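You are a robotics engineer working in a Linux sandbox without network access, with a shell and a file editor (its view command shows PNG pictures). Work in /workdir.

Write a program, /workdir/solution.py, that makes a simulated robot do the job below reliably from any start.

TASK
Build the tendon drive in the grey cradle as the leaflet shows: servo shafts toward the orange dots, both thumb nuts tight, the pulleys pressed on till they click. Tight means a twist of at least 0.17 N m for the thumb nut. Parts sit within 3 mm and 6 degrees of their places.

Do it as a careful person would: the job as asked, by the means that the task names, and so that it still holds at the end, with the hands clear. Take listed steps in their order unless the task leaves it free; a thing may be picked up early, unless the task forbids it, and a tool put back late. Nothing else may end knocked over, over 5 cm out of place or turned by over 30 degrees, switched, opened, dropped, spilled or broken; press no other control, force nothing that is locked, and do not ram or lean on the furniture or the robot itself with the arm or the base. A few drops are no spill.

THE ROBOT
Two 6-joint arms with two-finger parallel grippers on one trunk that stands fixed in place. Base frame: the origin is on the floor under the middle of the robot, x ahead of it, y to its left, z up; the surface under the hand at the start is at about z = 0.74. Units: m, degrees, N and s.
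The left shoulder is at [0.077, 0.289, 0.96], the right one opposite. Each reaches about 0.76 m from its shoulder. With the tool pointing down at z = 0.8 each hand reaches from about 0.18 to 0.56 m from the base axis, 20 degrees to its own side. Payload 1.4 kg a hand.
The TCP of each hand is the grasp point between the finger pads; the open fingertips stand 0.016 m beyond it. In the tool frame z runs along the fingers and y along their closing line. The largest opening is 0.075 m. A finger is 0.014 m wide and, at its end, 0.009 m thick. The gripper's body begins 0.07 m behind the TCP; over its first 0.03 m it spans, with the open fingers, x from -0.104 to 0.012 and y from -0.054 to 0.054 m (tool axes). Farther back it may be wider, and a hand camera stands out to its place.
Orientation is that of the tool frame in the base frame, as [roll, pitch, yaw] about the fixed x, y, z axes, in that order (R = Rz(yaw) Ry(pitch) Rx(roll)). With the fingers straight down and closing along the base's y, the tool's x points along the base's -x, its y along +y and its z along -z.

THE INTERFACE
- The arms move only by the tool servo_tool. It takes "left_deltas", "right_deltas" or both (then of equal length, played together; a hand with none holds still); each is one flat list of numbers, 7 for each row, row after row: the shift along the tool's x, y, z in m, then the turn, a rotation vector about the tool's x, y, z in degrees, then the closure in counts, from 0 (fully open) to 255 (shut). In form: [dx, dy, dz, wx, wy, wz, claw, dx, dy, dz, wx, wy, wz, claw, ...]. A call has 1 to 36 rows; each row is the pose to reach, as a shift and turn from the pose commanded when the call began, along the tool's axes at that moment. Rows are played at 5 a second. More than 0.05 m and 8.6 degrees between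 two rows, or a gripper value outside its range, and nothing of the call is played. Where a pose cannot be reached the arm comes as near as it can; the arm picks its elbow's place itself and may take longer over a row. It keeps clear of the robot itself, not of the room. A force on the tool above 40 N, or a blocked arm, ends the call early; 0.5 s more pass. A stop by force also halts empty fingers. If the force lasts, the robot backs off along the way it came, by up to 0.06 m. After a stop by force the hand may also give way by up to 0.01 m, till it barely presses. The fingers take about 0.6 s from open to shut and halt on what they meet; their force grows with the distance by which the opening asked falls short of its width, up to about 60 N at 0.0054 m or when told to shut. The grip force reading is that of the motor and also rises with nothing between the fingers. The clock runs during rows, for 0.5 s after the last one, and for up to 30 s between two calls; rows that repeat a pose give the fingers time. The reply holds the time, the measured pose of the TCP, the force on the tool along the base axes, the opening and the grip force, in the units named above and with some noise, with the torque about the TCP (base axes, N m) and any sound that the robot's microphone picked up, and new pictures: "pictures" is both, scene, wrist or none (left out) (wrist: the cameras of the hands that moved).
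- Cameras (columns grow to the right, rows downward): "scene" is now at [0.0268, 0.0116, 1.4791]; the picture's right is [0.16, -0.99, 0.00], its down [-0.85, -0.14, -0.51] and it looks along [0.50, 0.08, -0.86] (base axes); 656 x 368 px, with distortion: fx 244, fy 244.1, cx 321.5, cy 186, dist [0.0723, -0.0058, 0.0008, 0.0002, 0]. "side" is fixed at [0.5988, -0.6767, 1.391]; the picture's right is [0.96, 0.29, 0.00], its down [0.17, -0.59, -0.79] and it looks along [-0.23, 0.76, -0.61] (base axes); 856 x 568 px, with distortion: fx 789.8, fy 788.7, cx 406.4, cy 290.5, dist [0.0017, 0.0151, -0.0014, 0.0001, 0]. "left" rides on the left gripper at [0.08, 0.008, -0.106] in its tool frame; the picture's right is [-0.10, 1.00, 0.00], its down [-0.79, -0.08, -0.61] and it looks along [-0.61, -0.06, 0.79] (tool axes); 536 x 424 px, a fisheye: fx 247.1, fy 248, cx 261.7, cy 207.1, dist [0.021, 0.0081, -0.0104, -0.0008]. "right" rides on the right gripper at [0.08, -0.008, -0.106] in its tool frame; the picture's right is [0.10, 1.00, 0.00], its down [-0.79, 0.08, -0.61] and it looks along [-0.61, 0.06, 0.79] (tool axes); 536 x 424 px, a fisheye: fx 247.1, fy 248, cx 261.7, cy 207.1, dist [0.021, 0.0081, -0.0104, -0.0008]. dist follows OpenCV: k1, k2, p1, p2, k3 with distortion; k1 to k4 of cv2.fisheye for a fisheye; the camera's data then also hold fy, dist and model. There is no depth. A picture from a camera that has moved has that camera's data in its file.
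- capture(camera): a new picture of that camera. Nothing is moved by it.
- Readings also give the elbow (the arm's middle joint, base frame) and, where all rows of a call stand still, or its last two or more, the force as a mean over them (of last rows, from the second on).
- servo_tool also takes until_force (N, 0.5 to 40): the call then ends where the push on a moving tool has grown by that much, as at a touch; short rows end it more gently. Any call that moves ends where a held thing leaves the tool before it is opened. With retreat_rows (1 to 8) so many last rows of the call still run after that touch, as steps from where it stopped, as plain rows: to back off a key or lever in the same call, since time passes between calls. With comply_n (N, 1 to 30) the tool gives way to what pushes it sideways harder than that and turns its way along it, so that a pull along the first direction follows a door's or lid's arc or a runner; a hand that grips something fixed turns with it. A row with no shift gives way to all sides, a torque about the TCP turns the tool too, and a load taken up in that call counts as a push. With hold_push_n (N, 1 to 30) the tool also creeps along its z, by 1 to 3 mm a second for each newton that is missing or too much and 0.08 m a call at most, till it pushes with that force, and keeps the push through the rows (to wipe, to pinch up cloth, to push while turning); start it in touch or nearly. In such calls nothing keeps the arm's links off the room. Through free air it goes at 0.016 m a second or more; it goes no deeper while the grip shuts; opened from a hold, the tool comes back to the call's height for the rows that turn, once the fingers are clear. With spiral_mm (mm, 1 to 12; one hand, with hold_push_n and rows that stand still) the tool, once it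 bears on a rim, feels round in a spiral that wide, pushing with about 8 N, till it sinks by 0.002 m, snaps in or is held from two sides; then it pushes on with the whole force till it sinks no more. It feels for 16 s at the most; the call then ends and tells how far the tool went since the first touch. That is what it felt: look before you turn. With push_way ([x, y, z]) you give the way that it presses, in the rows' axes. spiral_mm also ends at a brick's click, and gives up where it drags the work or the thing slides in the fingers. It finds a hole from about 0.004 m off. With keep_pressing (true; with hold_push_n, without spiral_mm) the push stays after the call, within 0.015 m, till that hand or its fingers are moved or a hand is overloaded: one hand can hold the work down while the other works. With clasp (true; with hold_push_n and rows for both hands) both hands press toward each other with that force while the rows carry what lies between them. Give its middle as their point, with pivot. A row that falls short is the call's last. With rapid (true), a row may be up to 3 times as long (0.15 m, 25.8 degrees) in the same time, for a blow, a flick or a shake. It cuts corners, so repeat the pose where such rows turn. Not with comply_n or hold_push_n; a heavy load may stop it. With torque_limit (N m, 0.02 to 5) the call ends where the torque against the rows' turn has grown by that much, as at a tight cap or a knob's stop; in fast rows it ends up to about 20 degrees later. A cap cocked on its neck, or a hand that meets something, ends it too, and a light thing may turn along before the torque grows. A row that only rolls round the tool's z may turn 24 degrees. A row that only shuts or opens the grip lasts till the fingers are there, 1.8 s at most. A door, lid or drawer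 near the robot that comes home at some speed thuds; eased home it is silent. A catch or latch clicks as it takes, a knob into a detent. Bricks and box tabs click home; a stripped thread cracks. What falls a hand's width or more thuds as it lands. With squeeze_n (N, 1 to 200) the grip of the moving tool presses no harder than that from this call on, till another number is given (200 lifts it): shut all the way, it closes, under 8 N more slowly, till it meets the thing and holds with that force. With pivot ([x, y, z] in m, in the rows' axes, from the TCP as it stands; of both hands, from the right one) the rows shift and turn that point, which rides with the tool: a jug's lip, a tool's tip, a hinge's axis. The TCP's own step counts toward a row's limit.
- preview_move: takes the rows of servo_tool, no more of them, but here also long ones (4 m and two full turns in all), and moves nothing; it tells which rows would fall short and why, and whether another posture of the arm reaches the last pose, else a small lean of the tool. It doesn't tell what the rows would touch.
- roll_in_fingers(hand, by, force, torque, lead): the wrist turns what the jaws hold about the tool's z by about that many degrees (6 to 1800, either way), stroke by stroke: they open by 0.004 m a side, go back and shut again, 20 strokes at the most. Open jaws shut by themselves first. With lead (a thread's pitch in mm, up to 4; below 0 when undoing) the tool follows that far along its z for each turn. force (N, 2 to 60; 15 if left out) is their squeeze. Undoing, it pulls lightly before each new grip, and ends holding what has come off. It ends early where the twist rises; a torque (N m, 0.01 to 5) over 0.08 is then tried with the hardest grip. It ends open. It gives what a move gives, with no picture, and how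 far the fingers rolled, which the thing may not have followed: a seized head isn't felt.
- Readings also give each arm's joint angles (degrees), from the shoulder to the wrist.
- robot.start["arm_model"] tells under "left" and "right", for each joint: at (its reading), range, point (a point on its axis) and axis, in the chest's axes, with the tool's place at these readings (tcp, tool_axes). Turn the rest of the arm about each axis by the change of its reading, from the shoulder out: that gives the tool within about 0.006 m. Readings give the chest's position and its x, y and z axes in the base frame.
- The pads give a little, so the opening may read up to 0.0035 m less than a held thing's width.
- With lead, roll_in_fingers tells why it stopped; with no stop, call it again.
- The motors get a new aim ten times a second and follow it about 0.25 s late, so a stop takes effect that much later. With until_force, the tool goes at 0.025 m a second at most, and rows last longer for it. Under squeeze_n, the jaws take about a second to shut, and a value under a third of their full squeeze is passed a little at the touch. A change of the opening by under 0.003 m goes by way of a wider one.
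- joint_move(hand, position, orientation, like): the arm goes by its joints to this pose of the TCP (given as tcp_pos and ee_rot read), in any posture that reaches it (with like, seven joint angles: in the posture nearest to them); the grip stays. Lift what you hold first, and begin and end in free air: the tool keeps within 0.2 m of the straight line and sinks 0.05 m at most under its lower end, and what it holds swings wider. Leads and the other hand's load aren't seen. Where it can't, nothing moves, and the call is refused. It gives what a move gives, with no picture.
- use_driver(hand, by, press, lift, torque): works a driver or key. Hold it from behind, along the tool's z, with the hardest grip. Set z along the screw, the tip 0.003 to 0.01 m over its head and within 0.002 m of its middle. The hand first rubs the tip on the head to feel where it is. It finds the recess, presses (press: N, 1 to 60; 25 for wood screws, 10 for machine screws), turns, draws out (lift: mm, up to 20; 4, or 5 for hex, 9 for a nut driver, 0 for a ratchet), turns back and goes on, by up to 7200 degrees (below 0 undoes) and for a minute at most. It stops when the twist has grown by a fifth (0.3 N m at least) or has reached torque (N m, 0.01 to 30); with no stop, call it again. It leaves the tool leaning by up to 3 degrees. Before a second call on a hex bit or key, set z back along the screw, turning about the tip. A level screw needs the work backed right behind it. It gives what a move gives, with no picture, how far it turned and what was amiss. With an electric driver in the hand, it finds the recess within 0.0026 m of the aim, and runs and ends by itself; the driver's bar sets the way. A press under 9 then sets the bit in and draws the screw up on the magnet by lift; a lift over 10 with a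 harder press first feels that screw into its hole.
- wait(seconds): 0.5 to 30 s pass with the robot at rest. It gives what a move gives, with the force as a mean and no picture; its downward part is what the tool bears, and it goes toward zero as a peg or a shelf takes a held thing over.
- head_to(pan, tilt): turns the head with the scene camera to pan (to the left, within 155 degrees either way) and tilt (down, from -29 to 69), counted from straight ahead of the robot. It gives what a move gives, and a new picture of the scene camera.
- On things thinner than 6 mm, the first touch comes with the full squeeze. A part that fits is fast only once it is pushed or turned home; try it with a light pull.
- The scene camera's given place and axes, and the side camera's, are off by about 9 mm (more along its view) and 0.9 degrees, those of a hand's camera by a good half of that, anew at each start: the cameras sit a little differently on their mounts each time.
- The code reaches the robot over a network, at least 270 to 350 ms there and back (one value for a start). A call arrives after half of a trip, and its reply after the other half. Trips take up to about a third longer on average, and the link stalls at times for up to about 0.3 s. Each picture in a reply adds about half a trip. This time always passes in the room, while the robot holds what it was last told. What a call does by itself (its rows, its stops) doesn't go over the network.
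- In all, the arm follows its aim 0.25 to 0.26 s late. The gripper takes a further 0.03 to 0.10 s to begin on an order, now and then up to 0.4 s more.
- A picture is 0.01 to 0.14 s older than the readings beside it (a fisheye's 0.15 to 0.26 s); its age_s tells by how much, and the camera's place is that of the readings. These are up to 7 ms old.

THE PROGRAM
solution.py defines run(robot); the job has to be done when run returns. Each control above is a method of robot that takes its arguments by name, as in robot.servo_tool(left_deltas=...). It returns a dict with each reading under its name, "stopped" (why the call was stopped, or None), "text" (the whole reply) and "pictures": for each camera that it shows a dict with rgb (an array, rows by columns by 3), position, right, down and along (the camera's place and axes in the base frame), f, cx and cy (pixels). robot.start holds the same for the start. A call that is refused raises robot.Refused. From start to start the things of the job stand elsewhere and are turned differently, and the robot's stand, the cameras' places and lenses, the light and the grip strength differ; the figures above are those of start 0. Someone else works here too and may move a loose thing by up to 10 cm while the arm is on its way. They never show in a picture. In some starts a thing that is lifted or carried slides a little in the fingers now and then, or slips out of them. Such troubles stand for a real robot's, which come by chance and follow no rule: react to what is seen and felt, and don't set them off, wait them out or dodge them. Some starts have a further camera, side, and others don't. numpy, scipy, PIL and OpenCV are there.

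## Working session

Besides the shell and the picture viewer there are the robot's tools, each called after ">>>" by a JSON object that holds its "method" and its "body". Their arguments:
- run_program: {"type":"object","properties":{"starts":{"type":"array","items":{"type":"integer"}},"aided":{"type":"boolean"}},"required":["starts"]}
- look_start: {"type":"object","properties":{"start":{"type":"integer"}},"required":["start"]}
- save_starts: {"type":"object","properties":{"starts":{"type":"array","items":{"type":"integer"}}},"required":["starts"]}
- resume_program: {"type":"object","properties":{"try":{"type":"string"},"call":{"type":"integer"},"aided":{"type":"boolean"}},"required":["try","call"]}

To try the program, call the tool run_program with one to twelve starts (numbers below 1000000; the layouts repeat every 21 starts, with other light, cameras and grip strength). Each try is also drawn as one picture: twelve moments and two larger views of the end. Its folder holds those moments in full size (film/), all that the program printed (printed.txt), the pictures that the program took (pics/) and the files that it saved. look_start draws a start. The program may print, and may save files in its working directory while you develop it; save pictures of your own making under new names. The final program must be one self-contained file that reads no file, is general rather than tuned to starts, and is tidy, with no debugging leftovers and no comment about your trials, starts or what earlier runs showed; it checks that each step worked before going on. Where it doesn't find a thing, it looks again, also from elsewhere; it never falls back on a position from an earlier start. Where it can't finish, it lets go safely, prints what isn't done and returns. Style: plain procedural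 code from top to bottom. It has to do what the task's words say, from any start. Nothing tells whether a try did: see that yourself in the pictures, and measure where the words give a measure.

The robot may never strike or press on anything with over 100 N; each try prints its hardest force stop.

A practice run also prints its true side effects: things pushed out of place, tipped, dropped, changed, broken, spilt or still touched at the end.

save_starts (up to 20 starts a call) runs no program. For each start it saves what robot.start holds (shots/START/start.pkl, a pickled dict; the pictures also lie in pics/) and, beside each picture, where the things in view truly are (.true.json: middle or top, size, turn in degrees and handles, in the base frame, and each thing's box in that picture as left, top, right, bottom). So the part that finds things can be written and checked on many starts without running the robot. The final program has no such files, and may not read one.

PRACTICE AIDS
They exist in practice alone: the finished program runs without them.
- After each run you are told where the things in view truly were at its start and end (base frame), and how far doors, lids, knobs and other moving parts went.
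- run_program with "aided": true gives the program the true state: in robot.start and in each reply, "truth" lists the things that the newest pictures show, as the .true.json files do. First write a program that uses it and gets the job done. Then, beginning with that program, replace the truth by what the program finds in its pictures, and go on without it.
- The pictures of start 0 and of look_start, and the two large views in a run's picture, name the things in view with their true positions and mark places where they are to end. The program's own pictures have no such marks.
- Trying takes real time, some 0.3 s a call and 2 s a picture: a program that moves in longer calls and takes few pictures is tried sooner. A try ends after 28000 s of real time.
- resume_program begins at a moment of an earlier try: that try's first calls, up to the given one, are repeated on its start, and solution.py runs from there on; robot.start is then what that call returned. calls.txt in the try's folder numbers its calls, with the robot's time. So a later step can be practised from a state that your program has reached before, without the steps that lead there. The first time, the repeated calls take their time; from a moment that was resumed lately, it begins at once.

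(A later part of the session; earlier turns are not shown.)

```bash
cd /workdir; python3 -c "
import pickle,json,glob,numpy as np
from PIL import Image
for s in range(21):
    d=pickle.load(open(f'shots/{s}/start.pkl','rb'))
    print('---',s,d['left_tcp_pos'],d['right_tcp_pos'],d['chest position'],d['head pan, tilt'],{c:(p['rgb'].shape[:2],p['f']) for c,p in d['pictures'].items()}, d['pictures']['scene']['position'])
    seen={}
    for f in glob.glob(f'shots/{s}/pics/*.true.json'):
        for t in json.load(open(f))['things']:
            seen[(t['name'],tuple(t['centre']))]=t
    for k in sorted(seen): print('   ',k[0],k[1],seen[k]['size'],seen[k]['yaw'],seen[k]['foot_top_z'])
"; python3 -c "
import cv2,scipy,numpy,PIL;print(cv2.__version__,scipy.__version__,numpy.__version__,PIL.__version__)"; python3 -c "import matplotlib"; python3 -c "import torch"; python3 -c "import sklearn"; which gcc g++ cc
```

```text
--- 0 [0.3187, 0.0985, 0.9799] [0.3031, -0.1386, 0.9797] [0.0001, -0.0, 0.96] [9.1, 59.5] {'scene': ((368, 656), 244.0), 'right': ((424, 536), 247.1), 'left': ((424, 536), 247.1), 'side': ((568, 856), 789.8)} [0.0268 0.0116 1.4791]
    clamp plate (0.61, 0.054, 0.756) [0.196, 0.046, 0.005] -95.0 [0.754, 0.759]
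    plate rest (0.61, 0.054, 0.747) [0.134, 0.06, 0.014] -95.0 [0.74, 0.754]
    servo (0.344, -0.042, 0.765) [0.02, 0.054, 0.05] -167.0 [0.74, 0.79]
    servo (0.375, 0.268, 0.765) [0.02, 0.054, 0.05] 27.0 [0.74, 0.79]
    servo (0.517, -0.002, 0.765) [0.02, 0.054, 0.05] -150.0 [0.74, 0.79]
    tendon pulley (0.487, -0.118, 0.747) [0.028, 0.028, 0.014] 179.0 [0.74, 0.754]
    tendon pulley (0.591, -0.109, 0.747) [0.028, 0.028, 0.014] -72.0 [0.74, 0.754]
    tendon pulley (0.664, -0.085, 0.747) [0.028, 0.028, 0.014] -58.0 [0.74, 0.754]
    thumb nut (0.383, -0.167, 0.746) [0.025, 0.025, 0.013] -78.0 [0.74, 0.753]
    thumb nut (0.417, -0.233, 0.746) [0.025, 0.025, 0.013] -107.0 [0.74, 0.753]
--- 1 [0.3105, 0.1211, 0.98] [0.2939, -0.1588, 0.9795] [-0.0001, 0.0002, 0.96] [-2.5, 57.0] {'scene': ((368, 656), 300.3), 'right': ((424, 536), 247.1), 'left': ((424, 536), 247.1), 'side': ((568, 856), 756.9)} [ 0.031  -0.0033  1.4824]
    clamp plate (0.634, 0.069, 0.756) [0.196, 0.046, 0.005] -77.0 [0.754, 0.759]
    folded orange t-shirt (0.516, -0.487, 0.792) [0.215, 0.244, 0.021] -90.0 [0.78, 0.804]
    plate rest (0.634, 0.069, 0.747) [0.134, 0.06, 0.014] -77.0 [0.74, 0.754]
    servo (0.388, -0.049, 0.765) [0.02, 0.054, 0.05] 69.0 [0.74, 0.79]
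    servo (0.484, 0.24, 0.765) [0.02, 0.054, 0.05] 38.0 [0.74, 0.79]
    servo (0.606, 0.22, 0.765) [0.02, 0.054, 0.05] -130.0 [0.74, 0.79]
    tendon pulley (0.5, -0.194, 0.747) [0.028, 0.028, 0.014] 61.0 [0.74, 0.754]
    tendon pulley (0.634, -0.197, 0.747) [0.028, 0.028, 0.014] -63.0 [0.74, 0.754]
    tendon pulley (0.652, -0.141, 0.747) [0.028, 0.028, 0.014] 173.0 [0.74, 0.754]
    thumb nut (0.432, -0.129, 0.746) [0.025, 0.025, 0.013] -167.0 [0.74, 0.753]
    thumb nut (0.495, -0.104, 0.746) [0.025, 0.025, 0.013] 57.0 [0.74, 0.753]
--- 2 [0.3053, 0.1416, 0.9795] [0.2977, -0.1516, 1.0285] [-0.0002, 0.0, 0.9599] [-1.7, 58.9] {'scene': ((368, 656), 283.8), 'right': ((424, 536), 247.1), 'left': ((424, 536), 247.1), 'side': ((568, 856), 716.2)} [ 0.0285 -0.0022  1.4799]
    clamp plate (0.581, 0.0, 0.756) [0.196, 0.046, 0.005] -90.0 [0.754, 0.759]
    plate rest (0.581, 0.0, 0.747) [0.134, 0.06, 0.014] -90.0 [0.74, 0.754]
    servo (0.324, 0.02, 0.765) [0.02, 0.054, 0.05] 157.0 [0.74, 0.79]
    servo (0.404, 0.173, 0.765) [0.02, 0.054, 0.05] -60.0 [0.74, 0.79]
    servo (0.511, 0.019, 0.765) [0.02, 0.054, 0.05] 23.0 [0.74, 0.79]
    tendon pulley (0.371, -0.158, 0.747) [0.028, 0.028, 0.014] -128.0 [0.74, 0.754]
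    tendon pulley (0.52, 0.157, 0.747) [0.028, 0.028, 0.014] -56.0 [0.74, 0.754]
    tendon pulley (0.585, -0.268, 0.747) [0.028, 0.028, 0.014] 123.0 [0.74, 0.754]
    thumb nut (0.583, -0.151, 0.746) [0.025, 0.025, 0.013] -154.0 [0.74, 0.753]
    thumb nut (0.644, 0.072, 0.746) [0.025, 0.025, 0.013] -24.0 [0.74, 0.753]
--- 3 [0.3023, 0.1447, 0.9795] [0.2978, -0.1495, 0.979] [-0.0001, -0.0, 0.9601] [23.5, 59.5] {'scene': ((368, 656), 295.9), 'right': ((424, 536), 247.1), 'left': ((424, 536), 247.1), 'side': ((568, 856), 790.5)} [0.0216 0.0294 1.4792]
    clamp plate (0.584, -0.053, 0.756) [0.196, 0.046, 0.005] -103.0 [0.754, 0.759]
    plate rest (0.584, -0.053, 0.747) [0.134, 0.06, 0.014] -103.0 [0.74, 0.754]
    servo (0.388, -0.043, 0.765) [0.02, 0.054, 0.05] 63.0 [0.74, 0.79]
    servo (0.393, 0.048, 0.765) [0.02, 0.054, 0.05] 85.0 [0.74, 0.79]
    servo (0.469, 0.207, 0.765) [0.02, 0.054, 0.05] 120.0 [0.74, 0.79]
    tendon pulley (0.468, -0.169, 0.747) [0.028, 0.028, 0.014] 13.0 [0.74, 0.754]
    tendon pulley (0.569, 0.125, 0.747) [0.028, 0.028, 0.014] 1.0 [0.74, 0.754]
    tendon pulley (0.702, -0.167, 0.747) [0.028, 0.028, 0.014] 69.0 [0.74, 0.754]
    thumb nut (0.676, -0.105, 0.746) [0.025, 0.025, 0.013] -77.0 [0.74, 0.753]
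    thumb nut (0.695, -0.004, 0.746) [0.025, 0.025, 0.013] -34.0 [0.74, 0.753]
--- 4 [0.2971, 0.1569, 0.9798] [0.2799, -0.4402, 0.9779] [0.0, 0.0, 0.96] [29.3, 59.6] {'scene': ((368, 656), 272.6), 'right': ((424, 536), 247.1), 'left': ((424, 536), 247.1), 'side': ((568, 856), 790.5)} [0.0182 0.036  1.4789]
    clamp plate (0.671, 0.08, 0.756) [0.196, 0.046, 0.005] -114.0 [0.754, 0.759]
    folded orange t-shirt (0.516, -0.487, 0.792) [0.215, 0.244, 0.021] -90.0 [0.78, 0.804]
    folded orange t-shirt (0.516, -0.486, 0.75) [0.215, 0.244, 0.021] -91.0 [0.74, 0.761]
    folded orange t-shirt (0.517, -0.492, 0.771) [0.215, 0.244, 0.021] -89.0 [0.759, 0.783]
    plate rest (0.671, 0.08, 0.747) [0.134, 0.06, 0.014] -114.0 [0.74, 0.754]
    servo (0.383, 0.057, 0.765) [0.02, 0.054, 0.05] -29.0 [0.74, 0.79]
    servo (0.491, -0.125, 0.765) [0.02, 0.054, 0.05] 156.0 [0.74, 0.79]
    servo (0.523, 0.291, 0.765) [0.02, 0.054, 0.05] 151.0 [0.74, 0.79]
    tendon pulley (0.424, -0.108, 0.747) [0.028, 0.028, 0.014] 148.0 [0.74, 0.754]
    tendon pulley (0.592, -0.12, 0.747) [0.028, 0.028, 0.014] -151.0 [0.74, 0.754]
    tendon pulley (0.715, -0.059, 0.747) [0.028, 0.028, 0.014] 42.0 [0.74, 0.754]
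    thumb nut (0.544, 0.186, 0.746) [0.025, 0.025, 0.013] 51.0 [0.74, 0.753]
    thumb nut (0.699, -0.174, 0.746) [0.025, 0.025, 0.013] -175.0 [0.74, 0.753]
--- 5 [0.2914, 0.1674, 0.9799] [0.3061, -0.1238, 0.98] [-0.0002, -0.0001, 0.9601] [8.3, 58.7] {'scene': ((368, 656), 228.5), 'right': ((424, 536), 247.1), 'left': ((424, 536), 247.1), 'side': ((568, 856), 613.4)} [0.028  0.0109 1.4802]
    clamp plate (0.576, -0.049, 0.756) [0.196, 0.046, 0.005] -57.0 [0.754, 0.759]
    plate rest (0.576, -0.049, 0.747) [0.134, 0.06, 0.014] -57.0 [0.74, 0.754]
    servo (0.457, 0.302, 0.765) [0.02, 0.054, 0.05] 28.0 [0.74, 0.79]
    servo (0.496, 0.152, 0.765) [0.02, 0.054, 0.05] 101.0 [0.74, 0.79]
    servo (0.536, 0.24, 0.765) [0.02, 0.054, 0.05] 73.0 [0.74, 0.79]
    tendon pulley (0.336, 0.093, 0.747) [0.028, 0.028, 0.014] 36.0 [0.74, 0.754]
    tendon pulley (0.514, -0.185, 0.747) [0.028, 0.028, 0.014] 33.0 [0.74, 0.754]
    tendon pulley (0.605, -0.221, 0.747) [0.028, 0.028, 0.014] 69.0 [0.74, 0.754]
    thumb nut (0.362, -0.018, 0.746) [0.025, 0.025, 0.013] 147.0 [0.74, 0.753]
    thumb nut (0.382, -0.171, 0.746) [0.025, 0.025, 0.013] -100.0 [0.74, 0.753]
--- 6 [0.2792, 0.2795, 0.9795] [0.3006, -0.3967, 0.9766] [-0.0, 0.0001, 0.96] [-2.0, 52.7] {'scene': ((368, 656), 258.1), 'right': ((424, 536), 247.1), 'left': ((424, 536), 247.1), 'side': ((568, 856), 717.1)} [ 0.0361 -0.0029  1.4884]
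    clamp plate (0.563, 0.197, 0.756) [0.196, 0.046, 0.005] -59.0 [0.754, 0.759]
    folded orange t-shirt (0.416, -0.387, 0.792) [0.215, 0.244, 0.021] -90.0 [0.78, 0.804]
    folded orange t-shirt (0.416, -0.386, 0.75) [0.215, 0.244, 0.021] -91.0 [0.74, 0.761]
    folded orange t-shirt (0.417, -0.392, 0.771) [0.215, 0.244, 0.021] -89.0 [0.759, 0.783]
    plate rest (0.563, 0.197, 0.747) [0.134, 0.06, 0.014] -59.0 [0.74, 0.754]
    servo (0.293, 0.233, 0.765) [0.02, 0.054, 0.05] 122.0 [0.74, 0.79]
    servo (0.307, 0.319, 0.765) [0.02, 0.054, 0.05] 135.0 [0.74, 0.79]
    servo (0.399, 0.368, 0.765) [0.02, 0.054, 0.05] 11.0 [0.74, 0.79]
    tendon pulley (0.317, 0.017, 0.747) [0.028, 0.028, 0.014] 169.0 [0.74, 0.754]
    tendon pulley (0.455, -0.047, 0.747) [0.028, 0.028, 0.014] 16.0 [0.74, 0.754]
    tendon pulley (0.583, 0.053, 0.747) [0.028, 0.028, 0.014] -4.0 [0.74, 0.754]
    thumb nut (0.312, -0.043, 0.746) [0.025, 0.025, 0.013] 44.0 [0.74, 0.753]
    thumb nut (0.607, -0.086, 0.746) [0.025, 0.025, 0.013] 130.0 [0.74, 0.753]
--- 7 [0.2564, 0.0896, 1.0214] [0.3034, -0.1371, 0.9796] [0.0, 0.0, 0.96] [9.9, 58.8] {'scene': ((368, 656), 236.1), 'right': ((424, 536), 247.1), 'left': ((424, 536), 247.1), 'side': ((568, 856), 790.5)} [0.0275 0.0129 1.48  ]
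    clamp plate (0.542, 0.094, 0.756) [0.196, 0.046, 0.005] -72.0 [0.754, 0.759]
    plate rest (0.542, 0.094, 0.747) [0.134, 0.06, 0.014] -72.0 [0.74, 0.754]
    servo (0.332, -0.008, 0.765) [0.02, 0.054, 0.05] -157.0 [0.74, 0.79]
    servo (0.502, 0.229, 0.765) [0.02, 0.054, 0.05] 70.0 [0.74, 0.79]
    servo (0.637, 0.238, 0.765) [0.02, 0.054, 0.05] -57.0 [0.74, 0.79]
    tendon pulley (0.455, -0.152, 0.747) [0.028, 0.028, 0.014] 171.0 [0.74, 0.754]
    tendon pulley (0.457, -0.239, 0.747) [0.028, 0.028, 0.014] 163.0 [0.74, 0.754]
    tendon pulley (0.61, -0.222, 0.747) [0.028, 0.028, 0.014] 61.0 [0.74, 0.754]
    thumb nut (0.558, -0.039, 0.746) [0.025, 0.025, 0.013] 88.0 [0.74, 0.753]
    thumb nut (0.662, -0.011, 0.746) [0.025, 0.025, 0.013] -4.0 [0.74, 0.753]
--- 8 [0.2785, 0.1841, 1.0277] [0.2787, -0.4373, 1.0032] [-0.0, -0.0001, 0.96] [13.8, 47.3] {'scene': ((368, 656), 227.0), 'right': ((424, 536), 247.1), 'left': ((424, 536), 247.1), 'side': ((568, 856), 557.7)} [0.0395 0.021  1.4963]
    clamp plate (0.667, -0.085, 0.756) [0.196, 0.046, 0.005] -85.0 [0.754, 0.759]
    folded orange t-shirt (0.566, -0.542, 0.771) [0.215, 0.244, 0.021] -89.0 [0.759, 0.783]
    folded orange t-shirt (0.566, -0.537, 0.75) [0.215, 0.244, 0.021] -91.0 [0.74, 0.761]
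    folded orange t-shirt (0.566, -0.537, 0.792) [0.215, 0.244, 0.021] -90.0 [0.78, 0.804]
    servo (0.537, 0.207, 0.765) [0.02, 0.054, 0.05] 162.0 [0.74, 0.79]
    servo (0.574, 0.263, 0.765) [0.02, 0.054, 0.05] -94.0 [0.74, 0.79]
    servo (0.627, 0.146, 0.765) [0.02, 0.054, 0.05] -106.0 [0.74, 0.79]
    tendon pulley (0.424, 0.083, 0.747) [0.028, 0.028, 0.014] 24.0 [0.74, 0.754]
    tendon pulley (0.444, -0.068, 0.747) [0.028, 0.028, 0.014] -160.0 [0.74, 0.754]
    tendon pulley (0.462, -0.186, 0.747) [0.028, 0.028, 0.014] 66.0 [0.74, 0.754]
    thumb nut (0.45, 0.006, 0.746) [0.025, 0.025, 0.013] -133.0 [0.74, 0.753]
    thumb nut (0.741, 0.105, 0.746) [0.025, 0.025, 0.013] 60.0 [0.74, 0.753]
--- 9 [0.2908, 0.1635, 0.9799] [0.2639, -0.0669, 0.9798] [-0.0001, 0.0001, 0.96] [4.9, 54.7] {'scene': ((368, 656), 282.7), 'right': ((424, 536), 247.1), 'left': ((424, 536), 247.1), 'side': ((568, 856), 790.5)} [0.0334 0.0068 1.4856]
    clamp plate (0.619, 0.15, 0.756) [0.196, 0.046, 0.005] -93.0 [0.754, 0.759]
    plate rest (0.619, 0.15, 0.747) [0.134, 0.06, 0.014] -93.0 [0.74, 0.754]
    servo (0.435, 0.229, 0.765) [0.02, 0.054, 0.05] -120.0 [0.74, 0.79]
    servo (0.443, 0.343, 0.765) [0.02, 0.054, 0.05] -39.0 [0.74, 0.79]
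    servo (0.686, 0.289, 0.765) [0.02, 0.054, 0.05] 113.0 [0.74, 0.79]
    tendon pulley (0.407, 0.098, 0.747) [0.028, 0.028, 0.014] -95.0 [0.74, 0.754]
    tendon pulley (0.44, -0.149, 0.747) [0.028, 0.028, 0.014] -59.0 [0.74, 0.754]
    tendon pulley (0.718, 0.069, 0.747) [0.028, 0.028, 0.014] -173.0 [0.74, 0.754]
    thumb nut (0.442, -0.204, 0.746) [0.025, 0.025, 0.013] -34.0 [0.74, 0.753]
    thumb nut (0.505, -0.099, 0.746) [0.025, 0.025, 0.013] 146.0 [0.74, 0.753]
--- 10 [0.3028, 0.2526, 0.9791] [0.2666, -0.0651, 1.0155] [0.0001, -0.0001, 0.9598] [7.3, 59.8] {'scene': ((368, 656), 297.4), 'right': ((424, 536), 247.1), 'left': ((424, 536), 247.1), 'side': ((568, 856), 790.5)} [0.0268 0.0093 1.4788]
    clamp plate (0.548, 0.145, 0.756) [0.196, 0.046, 0.005] -105.0 [0.754, 0.759]
    folded orange t-shirt (0.466, -0.392, 0.771) [0.215, 0.244, 0.021] -89.0 [0.759, 0.783]
    folded orange t-shirt (0.466, -0.387, 0.792) [0.215, 0.244, 0.021] -90.0 [0.78, 0.804]
    plate rest (0.548, 0.145, 0.747) [0.134, 0.06, 0.014] -105.0 [0.74, 0.754]
    servo (0.309, 0.193, 0.765) [0.02, 0.054, 0.05] 177.0 [0.74, 0.79]
    servo (0.357, 0.152, 0.765) [0.02, 0.054, 0.05] -27.0 [0.74, 0.79]
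    servo (0.46, 0.329, 0.765) [0.02, 0.054, 0.05] -139.0 [0.74, 0.79]
    tendon pulley (0.342, 0.032, 0.747) [0.028, 0.028, 0.014] 4.0 [0.74, 0.754]
    tendon pulley (0.374, 0.245, 0.747) [0.028, 0.028, 0.014] -167.0 [0.74, 0.754]
    tendon pulley (0.406, -0.135, 0.747) [0.028, 0.028, 0.014] 80.0 [0.74, 0.754]
    thumb nut (0.385, -0.078, 0.746) [0.025, 0.025, 0.013] -138.0 [0.74, 0.753]
    thumb nut (0.502, -0.007, 0.746) [0.025, 0.025, 0.013] 112.0 [0.74, 0.753]
--- 11 [0.3081, 0.249, 0.9797] [0.2725, -0.0159, 0.9791] [0.0001, 0.0001, 0.9599] [13.5, 54.1] {'scene': ((368, 656), 245.4), 'right': ((424, 536), 247.1), 'left': ((424, 536), 247.1), 'side': ((568, 856), 790.5)} [0.0323 0.0188 1.4863]
    clamp plate (0.625, 0.127, 0.756) [0.196, 0.046, 0.005] -83.0 [0.754, 0.759]
    plate rest (0.625, 0.127, 0.747) [0.134, 0.06, 0.014] -83.0 [0.74, 0.754]
    servo (0.458, 0.41, 0.765) [0.02, 0.054, 0.05] 86.0 [0.74, 0.79]
    servo (0.665, 0.336, 0.765) [0.02, 0.054, 0.05] -126.0 [0.74, 0.79]
    servo (0.763, 0.372, 0.765) [0.02, 0.054, 0.05] -54.0 [0.74, 0.79]
    tendon pulley (0.379, 0.115, 0.747) [0.028, 0.028, 0.014] 112.0 [0.74, 0.754]
    tendon pulley (0.488, -0.048, 0.747) [0.028, 0.028, 0.014] -75.0 [0.74, 0.754]
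    tendon pulley (0.521, 0.302, 0.747) [0.028, 0.028, 0.014] 124.0 [0.74, 0.754]
    thumb nut (0.406, 0.247, 0.746) [0.025, 0.025, 0.013] -172.0 [0.74, 0.753]
    thumb nut (0.553, 0.113, 0.746) [0.025, 0.025, 0.013] 86.0 [0.74, 0.753]
--- 12 [0.2939, 0.1602, 1.0163] [0.3131, -0.1144, 0.9798] [0.0001, 0.0002, 0.96] [6.4, 56.5] {'scene': ((368, 656), 245.4), 'right': ((424, 536), 247.1), 'left': ((424, 536), 247.1), 'side': ((568, 856), 790.5)} [0.0312 0.0087 1.4832]
    clamp plate (0.666, 0.019, 0.756) [0.196, 0.046, 0.005] -67.0 [0.754, 0.759]
    plate rest (0.666, 0.019, 0.747) [0.134, 0.06, 0.014] -67.0 [0.74, 0.754]
    servo (0.386, 0.046, 0.765) [0.02, 0.054, 0.05] 149.0 [0.74, 0.79]
    servo (0.396, -0.06, 0.765) [0.02, 0.054, 0.05] 28.0 [0.74, 0.79]
    servo (0.572, 0.03, 0.765) [0.02, 0.054, 0.05] 7.0 [0.74, 0.79]
    tendon pulley (0.365, -0.173, 0.747) [0.028, 0.028, 0.014] 81.0 [0.74, 0.754]
    tendon pulley (0.454, 0.195, 0.747) [0.028, 0.028, 0.014] -125.0 [0.74, 0.754]
    tendon pulley (0.465, -0.178, 0.747) [0.028, 0.028, 0.014] -177.0 [0.74, 0.754]
    thumb nut (0.527, -0.147, 0.746) [0.025, 0.025, 0.013] 113.0 [0.74, 0.753]
    thumb nut (0.61, 0.241, 0.746) [0.025, 0.025, 0.013] -17.0 [0.74, 0.753]
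--- 13 [0.2645, 0.0631, 1.0041] [0.2958, -0.1552, 1.0288] [0.0001, 0.0, 0.9601] [-0.2, 61.6] {'scene': ((368, 656), 270.1), 'right': ((424, 536), 247.1), 'left': ((424, 536), 247.1), 'side': ((568, 856), 769.1)} [ 2.4900e-02 -3.0000e-04  1.4765e+00]
    clamp plate (0.501, 0.052, 0.756) [0.196, 0.046, 0.005] -88.0 [0.754, 0.759]
    folded orange t-shirt (0.416, -0.492, 0.771) [0.215, 0.244, 0.021] -89.0 [0.759, 0.783]
    folded orange t-shirt (0.416, -0.487, 0.75) [0.215, 0.244, 0.021] -91.0 [0.74, 0.761]
    folded orange t-shirt (0.416, -0.487, 0.792) [0.215, 0.244, 0.021] -90.0 [0.78, 0.804]
    plate rest (0.501, 0.052, 0.747) [0.134, 0.06, 0.014] -88.0 [0.74, 0.754]
    servo (0.29, 0.012, 0.765) [0.02, 0.054, 0.05] 103.0 [0.74, 0.79]
    servo (0.492, 0.204, 0.765) [0.02, 0.054, 0.05] -37.0 [0.74, 0.79]
    servo (0.572, 0.128, 0.765) [0.02, 0.054, 0.05] 153.0 [0.74, 0.79]
    tendon pulley (0.325, 0.179, 0.747) [0.028, 0.028, 0.014] 150.0 [0.74, 0.754]
    tendon pulley (0.369, -0.099, 0.747) [0.028, 0.028, 0.014] -3.0 [0.74, 0.754]
    tendon pulley (0.415, -0.208, 0.747) [0.028, 0.028, 0.014] -69.0 [0.74, 0.754]
    thumb nut (0.286, -0.176, 0.746) [0.025, 0.025, 0.013] -29.0 [0.74, 0.753]
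    thumb nut (0.335, -0.148, 0.746) [0.025, 0.025, 0.013] -166.0 [0.74, 0.753]
--- 14 [0.2958, 0.1496, 0.9844] [0.2662, -0.4614, 0.9786] [-0.0001, 0.0, 0.9601] [18.2, 49.3] {'scene': ((368, 656), 247.7), 'right': ((424, 536), 247.1), 'left': ((424, 536), 247.1), 'side': ((568, 856), 751.7)} [0.0356 0.0268 1.4933]
    clamp plate (0.615, -0.006, 0.756) [0.196, 0.046, 0.005] -84.0 [0.754, 0.759]
    folded orange t-shirt (0.516, -0.537, 0.792) [0.215, 0.244, 0.021] -90.0 [0.78, 0.804]
    folded orange t-shirt (0.516, -0.536, 0.75) [0.215, 0.244, 0.021] -91.0 [0.74, 0.761]
    folded orange t-shirt (0.517, -0.542, 0.771) [0.215, 0.244, 0.021] -89.0 [0.759, 0.783]
    plate rest (0.615, -0.006, 0.747) [0.134, 0.06, 0.014] -84.0 [0.74, 0.754]
    servo (0.399, 0.243, 0.765) [0.02, 0.054, 0.05] 77.0 [0.74, 0.79]
    servo (0.429, -0.13, 0.765) [0.02, 0.054, 0.05] 132.0 [0.74, 0.79]
    servo (0.469, 0.186, 0.765) [0.02, 0.054, 0.05] 13.0 [0.74, 0.79]
    tendon pulley (0.44, -0.269, 0.747) [0.028, 0.028, 0.014] 27.0 [0.74, 0.754]
    tendon pulley (0.492, -0.156, 0.747) [0.028, 0.028, 0.014] -119.0 [0.74, 0.754]
    tendon pulley (0.552, -0.176, 0.747) [0.028, 0.028, 0.014] 173.0 [0.74, 0.754]
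    thumb nut (0.401, 0.029, 0.746) [0.025, 0.025, 0.013] -107.0 [0.74, 0.753]
    thumb nut (0.62, -0.199, 0.746) [0.025, 0.025, 0.013] 174.0 [0.74, 0.753]
--- 15 [0.2947, 0.1561, 0.9798] [0.319, -0.0976, 0.9794] [-0.0, 0.0001, 0.9598] [-2.9, 60.6] {'scene': ((368, 656), 218.5), 'right': ((424, 536), 247.1), 'left': ((424, 536), 247.1), 'side': ((568, 856), 718.0)} [ 0.0262 -0.0036  1.4777]
    clamp plate (0.575, 0.0, 0.756) [0.196, 0.046, 0.005] -89.0 [0.754, 0.759]
    plate rest (0.575, 0.0, 0.747) [0.134, 0.06, 0.014] -89.0 [0.74, 0.754]
    servo (0.333, 0.161, 0.765) [0.02, 0.054, 0.05] -169.0 [0.74, 0.79]
    servo (0.35, 0.312, 0.765) [0.02, 0.054, 0.05] -156.0 [0.74, 0.79]
    servo (0.508, 0.256, 0.765) [0.02, 0.054, 0.05] 58.0 [0.74, 0.79]
    tendon pulley (0.364, -0.111, 0.747) [0.028, 0.028, 0.014] -64.0 [0.74, 0.754]
    tendon pulley (0.402, -0.252, 0.747) [0.028, 0.028, 0.014] -78.0 [0.74, 0.754]
    tendon pulley (0.48, -0.119, 0.747) [0.028, 0.028, 0.014] -133.0 [0.74, 0.754]
    thumb nut (0.441, 0.197, 0.746) [0.025, 0.025, 0.013] 149.0 [0.74, 0.753]
    thumb nut (0.52, 0.153, 0.746) [0.025, 0.025, 0.013] -7.0 [0.74, 0.753]
--- 16 [0.3074, 0.134, 0.9797] [0.2574, -0.0907, 1.028] [0.0001, 0.0001, 0.9599] [5.5, 55.3] {'scene': ((368, 656), 243.0), 'right': ((424, 536), 247.1), 'left': ((424, 536), 247.1), 'side': ((568, 856), 790.5)} [0.0328 0.0075 1.4847]
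    clamp plate (0.62, -0.091, 0.756) [0.196, 0.046, 0.005] -90.0 [0.754, 0.759]
    servo (0.487, 0.162, 0.765) [0.02, 0.054, 0.05] 69.0 [0.74, 0.79]
    servo (0.555, 0.225, 0.765) [0.02, 0.054, 0.05] -12.0 [0.74, 0.79]
    servo (0.662, 0.173, 0.765) [0.02, 0.054, 0.05] -173.0 [0.74, 0.79]
    tendon pulley (0.387, 0.002, 0.747) [0.028, 0.028, 0.014] 172.0 [0.74, 0.754]
    tendon pulley (0.395, -0.198, 0.747) [0.028, 0.028, 0.014] 40.0 [0.74, 0.754]
    tendon pulley (0.516, -0.313, 0.747) [0.028, 0.028, 0.014] -51.0 [0.74, 0.754]
    thumb nut (0.405, -0.101, 0.746) [0.025, 0.025, 0.013] 53.0 [0.74, 0.753]
    thumb nut (0.697, -0.008, 0.746) [0.025, 0.025, 0.013] 20.0 [0.74, 0.753]
--- 17 [0.333, 0.2147, 0.9799] [0.3103, -0.1236, 1.0071] [0.0002, -0.0001, 0.9598] [21.7, 54.2] {'scene': ((368, 656), 263.2), 'right': ((424, 536), 247.1), 'left': ((424, 536), 247.1), 'side': ((568, 856), 756.1)} [0.0287 0.0298 1.4862]
    clamp plate (0.62, 0.046, 0.756) [0.196, 0.046, 0.005] -114.0 [0.754, 0.759]
    folded orange t-shirt (0.466, -0.442, 0.771) [0.215, 0.244, 0.021] -89.0 [0.759, 0.783]
    folded orange t-shirt (0.466, -0.437, 0.75) [0.215, 0.244, 0.021] -91.0 [0.74, 0.761]
    folded orange t-shirt (0.466, -0.437, 0.792) [0.215, 0.244, 0.021] -90.0 [0.78, 0.804]
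    plate rest (0.62, 0.046, 0.747) [0.134, 0.06, 0.014] -114.0 [0.74, 0.754]
    servo (0.37, 0.26, 0.765) [0.02, 0.054, 0.05] 122.0 [0.74, 0.79]
    servo (0.526, 0.297, 0.765) [0.02, 0.054, 0.05] 122.0 [0.74, 0.79]
    servo (0.647, 0.245, 0.765) [0.02, 0.054, 0.05] -43.0 [0.74, 0.79]
    tendon pulley (0.351, -0.055, 0.747) [0.028, 0.028, 0.014] 80.0 [0.74, 0.754]
    tendon pulley (0.528, -0.094, 0.747) [0.028, 0.028, 0.014] 78.0 [0.74, 0.754]
    tendon pulley (0.558, -0.148, 0.747) [0.028, 0.028, 0.014] 26.0 [0.74, 0.754]
    thumb nut (0.363, -0.106, 0.746) [0.025, 0.025, 0.013] -63.0 [0.74, 0.753]
    thumb nut (0.513, -0.01, 0.746) [0.025, 0.025, 0.013] 174.0 [0.74, 0.753]
--- 18 [0.2955, 0.152, 0.9798] [0.2814, -0.432, 1.0016] [-0.0001, 0.0, 0.9601] [19.0, 60.8] {'scene': ((368, 656), 244.5), 'right': ((424, 536), 247.1), 'left': ((424, 536), 247.1), 'side': ((568, 856), 790.5)} [0.022  0.0233 1.4774]
    clamp plate (0.51, 0.067, 0.756) [0.196, 0.046, 0.005] -88.0 [0.754, 0.759]
    folded orange t-shirt (0.416, -0.442, 0.771) [0.215, 0.244, 0.021] -89.0 [0.759, 0.783]
    folded orange t-shirt (0.416, -0.437, 0.75) [0.215, 0.244, 0.021] -91.0 [0.74, 0.761]
    folded orange t-shirt (0.416, -0.437, 0.792) [0.215, 0.244, 0.021] -90.0 [0.78, 0.804]
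    plate rest (0.51, 0.067, 0.747) [0.134, 0.06, 0.014] -88.0 [0.74, 0.754]
    servo (0.325, 0.252, 0.765) [0.02, 0.054, 0.05] -5.0 [0.74, 0.79]
    servo (0.4, 0.349, 0.765) [0.02, 0.054, 0.05] -145.0 [0.74, 0.79]
    servo (0.583, 0.294, 0.765) [0.02, 0.054, 0.05] 161.0 [0.74, 0.79]
    tendon pulley (0.358, -0.153, 0.747) [0.028, 0.028, 0.014] -65.0 [0.74, 0.754]
    tendon pulley (0.578, -0.045, 0.747) [0.028, 0.028, 0.014] -81.0 [0.74, 0.754]
    tendon pulley (0.661, -0.049, 0.747) [0.028, 0.028, 0.014] 136.0 [0.74, 0.754]
    thumb nut (0.281, 0.13, 0.746) [0.025, 0.025, 0.013] -138.0 [0.74, 0.753]
    thumb nut (0.405, -0.07, 0.746) [0.025, 0.025, 0.013] -76.0 [0.74, 0.753]
--- 19 [0.3094, 0.2474, 1.0142] [0.2711, -0.0285, 0.9798] [0.0001, -0.0, 0.96] [4.0, 62.6] {'scene': ((368, 656), 212.5), 'right': ((424, 536), 247.1), 'left': ((424, 536), 247.1), 'side': ((568, 856), 765.3)} [0.0233 0.0049 1.4753]
    clamp plate (0.502, -0.072, 0.756) [0.196, 0.046, 0.005] -88.0 [0.754, 0.759]
    plate rest (0.502, -0.072, 0.747) [0.134, 0.06, 0.014] -88.0 [0.74, 0.754]
    servo (0.338, 0.238, 0.765) [0.02, 0.054, 0.05] -28.0 [0.74, 0.79]
    servo (0.484, 0.259, 0.765) [0.02, 0.054, 0.05] -110.0 [0.74, 0.79]
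    servo (0.507, 0.191, 0.765) [0.02, 0.054, 0.05] 44.0 [0.74, 0.79]
    tendon pulley (0.276, 0.043, 0.747) [0.028, 0.028, 0.014] 111.0 [0.74, 0.754]
    tendon pulley (0.308, 0.169, 0.747) [0.028, 0.028, 0.014] 9.0 [0.74, 0.754]
    tendon pulley (0.403, -0.146, 0.747) [0.028, 0.028, 0.014] -13.0 [0.74, 0.754]
    thumb nut (0.336, -0.09, 0.746) [0.025, 0.025, 0.013] 32.0 [0.74, 0.753]
    thumb nut (0.49, 0.111, 0.746) [0.025, 0.025, 0.013] -60.0 [0.74, 0.753]
--- 20 [0.2912, 0.2664, 0.9797] [0.2968, -0.4032, 0.9775] [-0.0002, -0.0001, 0.96] [16.0, 54.2] {'scene': ((368, 656), 270.2), 'right': ((424, 536), 247.1), 'left': ((424, 536), 247.1), 'side': ((568, 856), 790.5)} [0.0313 0.0223 1.4862]
    clamp plate (0.59, 0.105, 0.756) [0.196, 0.046, 0.005] -77.0 [0.754, 0.759]
    folded orange t-shirt (0.466, -0.437, 0.792) [0.215, 0.244, 0.021] -90.0 [0.78, 0.804]
    folded orange t-shirt (0.466, -0.436, 0.75) [0.215, 0.244, 0.021] -91.0 [0.74, 0.761]
    folded orange t-shirt (0.467, -0.442, 0.771) [0.215, 0.244, 0.021] -89.0 [0.759, 0.783]
    plate rest (0.59, 0.105, 0.747) [0.134, 0.06, 0.014] -77.0 [0.74, 0.754]
    servo (0.443, 0.345, 0.765) [0.02, 0.054, 0.05] 63.0 [0.74, 0.79]
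    servo (0.478, 0.275, 0.765) [0.02, 0.054, 0.05] 41.0 [0.74, 0.79]
    servo (0.595, 0.304, 0.765) [0.02, 0.054, 0.05] -9.0 [0.74, 0.79]
    tendon pulley (0.332, 0.187, 0.747) [0.028, 0.028, 0.014] -92.0 [0.74, 0.754]
    tendon pulley (0.342, 0.046, 0.747) [0.028, 0.028, 0.014] 35.0 [0.74, 0.754]
    tendon pulley (0.388, -0.051, 0.747) [0.028, 0.028, 0.014] 15.0 [0.74, 0.754]
    thumb nut (0.556, -0.155, 0.746) [0.025, 0.025, 0.013] -131.0 [0.74, 0.753]
    thumb nut (0.61, -0.126, 0.746) [0.025, 0.025, 0.013] -169.0 [0.74, 0.753]
4.12.0 1.16.1 2.3.5 12.3.0Traceback (most recent call last):
  File "<string>", line 1, in <module>
    import matplotlib
ModuleNotFoundError: No module named 'matplotlib'
Traceback (most recent call last):
  File "<string>", line 1, in <module>
    import torch
ModuleNotFoundError: No module named 'torch'
Traceback (most recent call last):
  File "<string>", line 1, in <module>
    import sklearn
ModuleNotFoundError: No module named 'sklearn'
which: no gcc in (/usr/local/sbin:/usr/local/bin:/usr/sbin:/usr/bin:/sbin:/bin)
which: no g++ in (/usr/local/sbin:/usr/local/bin:/usr/sbin:/usr/bin:/sbin:/bin)
which: no cc in (/usr/local/sbin:/usr/local/bin:/usr/sbin:/usr/bin:/sbin:/bin)
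```

```bash
cd /workdir; mkdir -p tmp; python3 -c "
import pickle,numpy as np
from PIL import Image
for g in range(0,21,6):
    ims=[pickle.load(open(f'shots/{s}/start.pkl','rb'))['pictures']['side']['rgb'] for s in range(g,min(g+6,21)) if 'side' in pickle.load(open(f'shots/{s}/start.pkl','rb'))['pictures']]
    W=Image.new('RGB',(856*2,568*3))
    for i,im in enumerate(ims): W.paste(Image.fromarray(im),((i%2)*856,(i//2)*568))
    W.save(f'tmp/side{g}.png')
for g in range(0,21,9):
    ims=[pickle.load(open(f'shots/{s}/start.pkl','rb'))['pictures']['scene']['rgb'] for s in range(g,min(g+9,21))]
    W=Image.new('RGB',(656*3,368*3))
    for i,im in enumerate(ims): W.paste(Image.fromarray(im),((i%3)*656,(i//3)*368))
    W.save(f'tmp/scene{g}.png')
"
```

```text
(no output)
```

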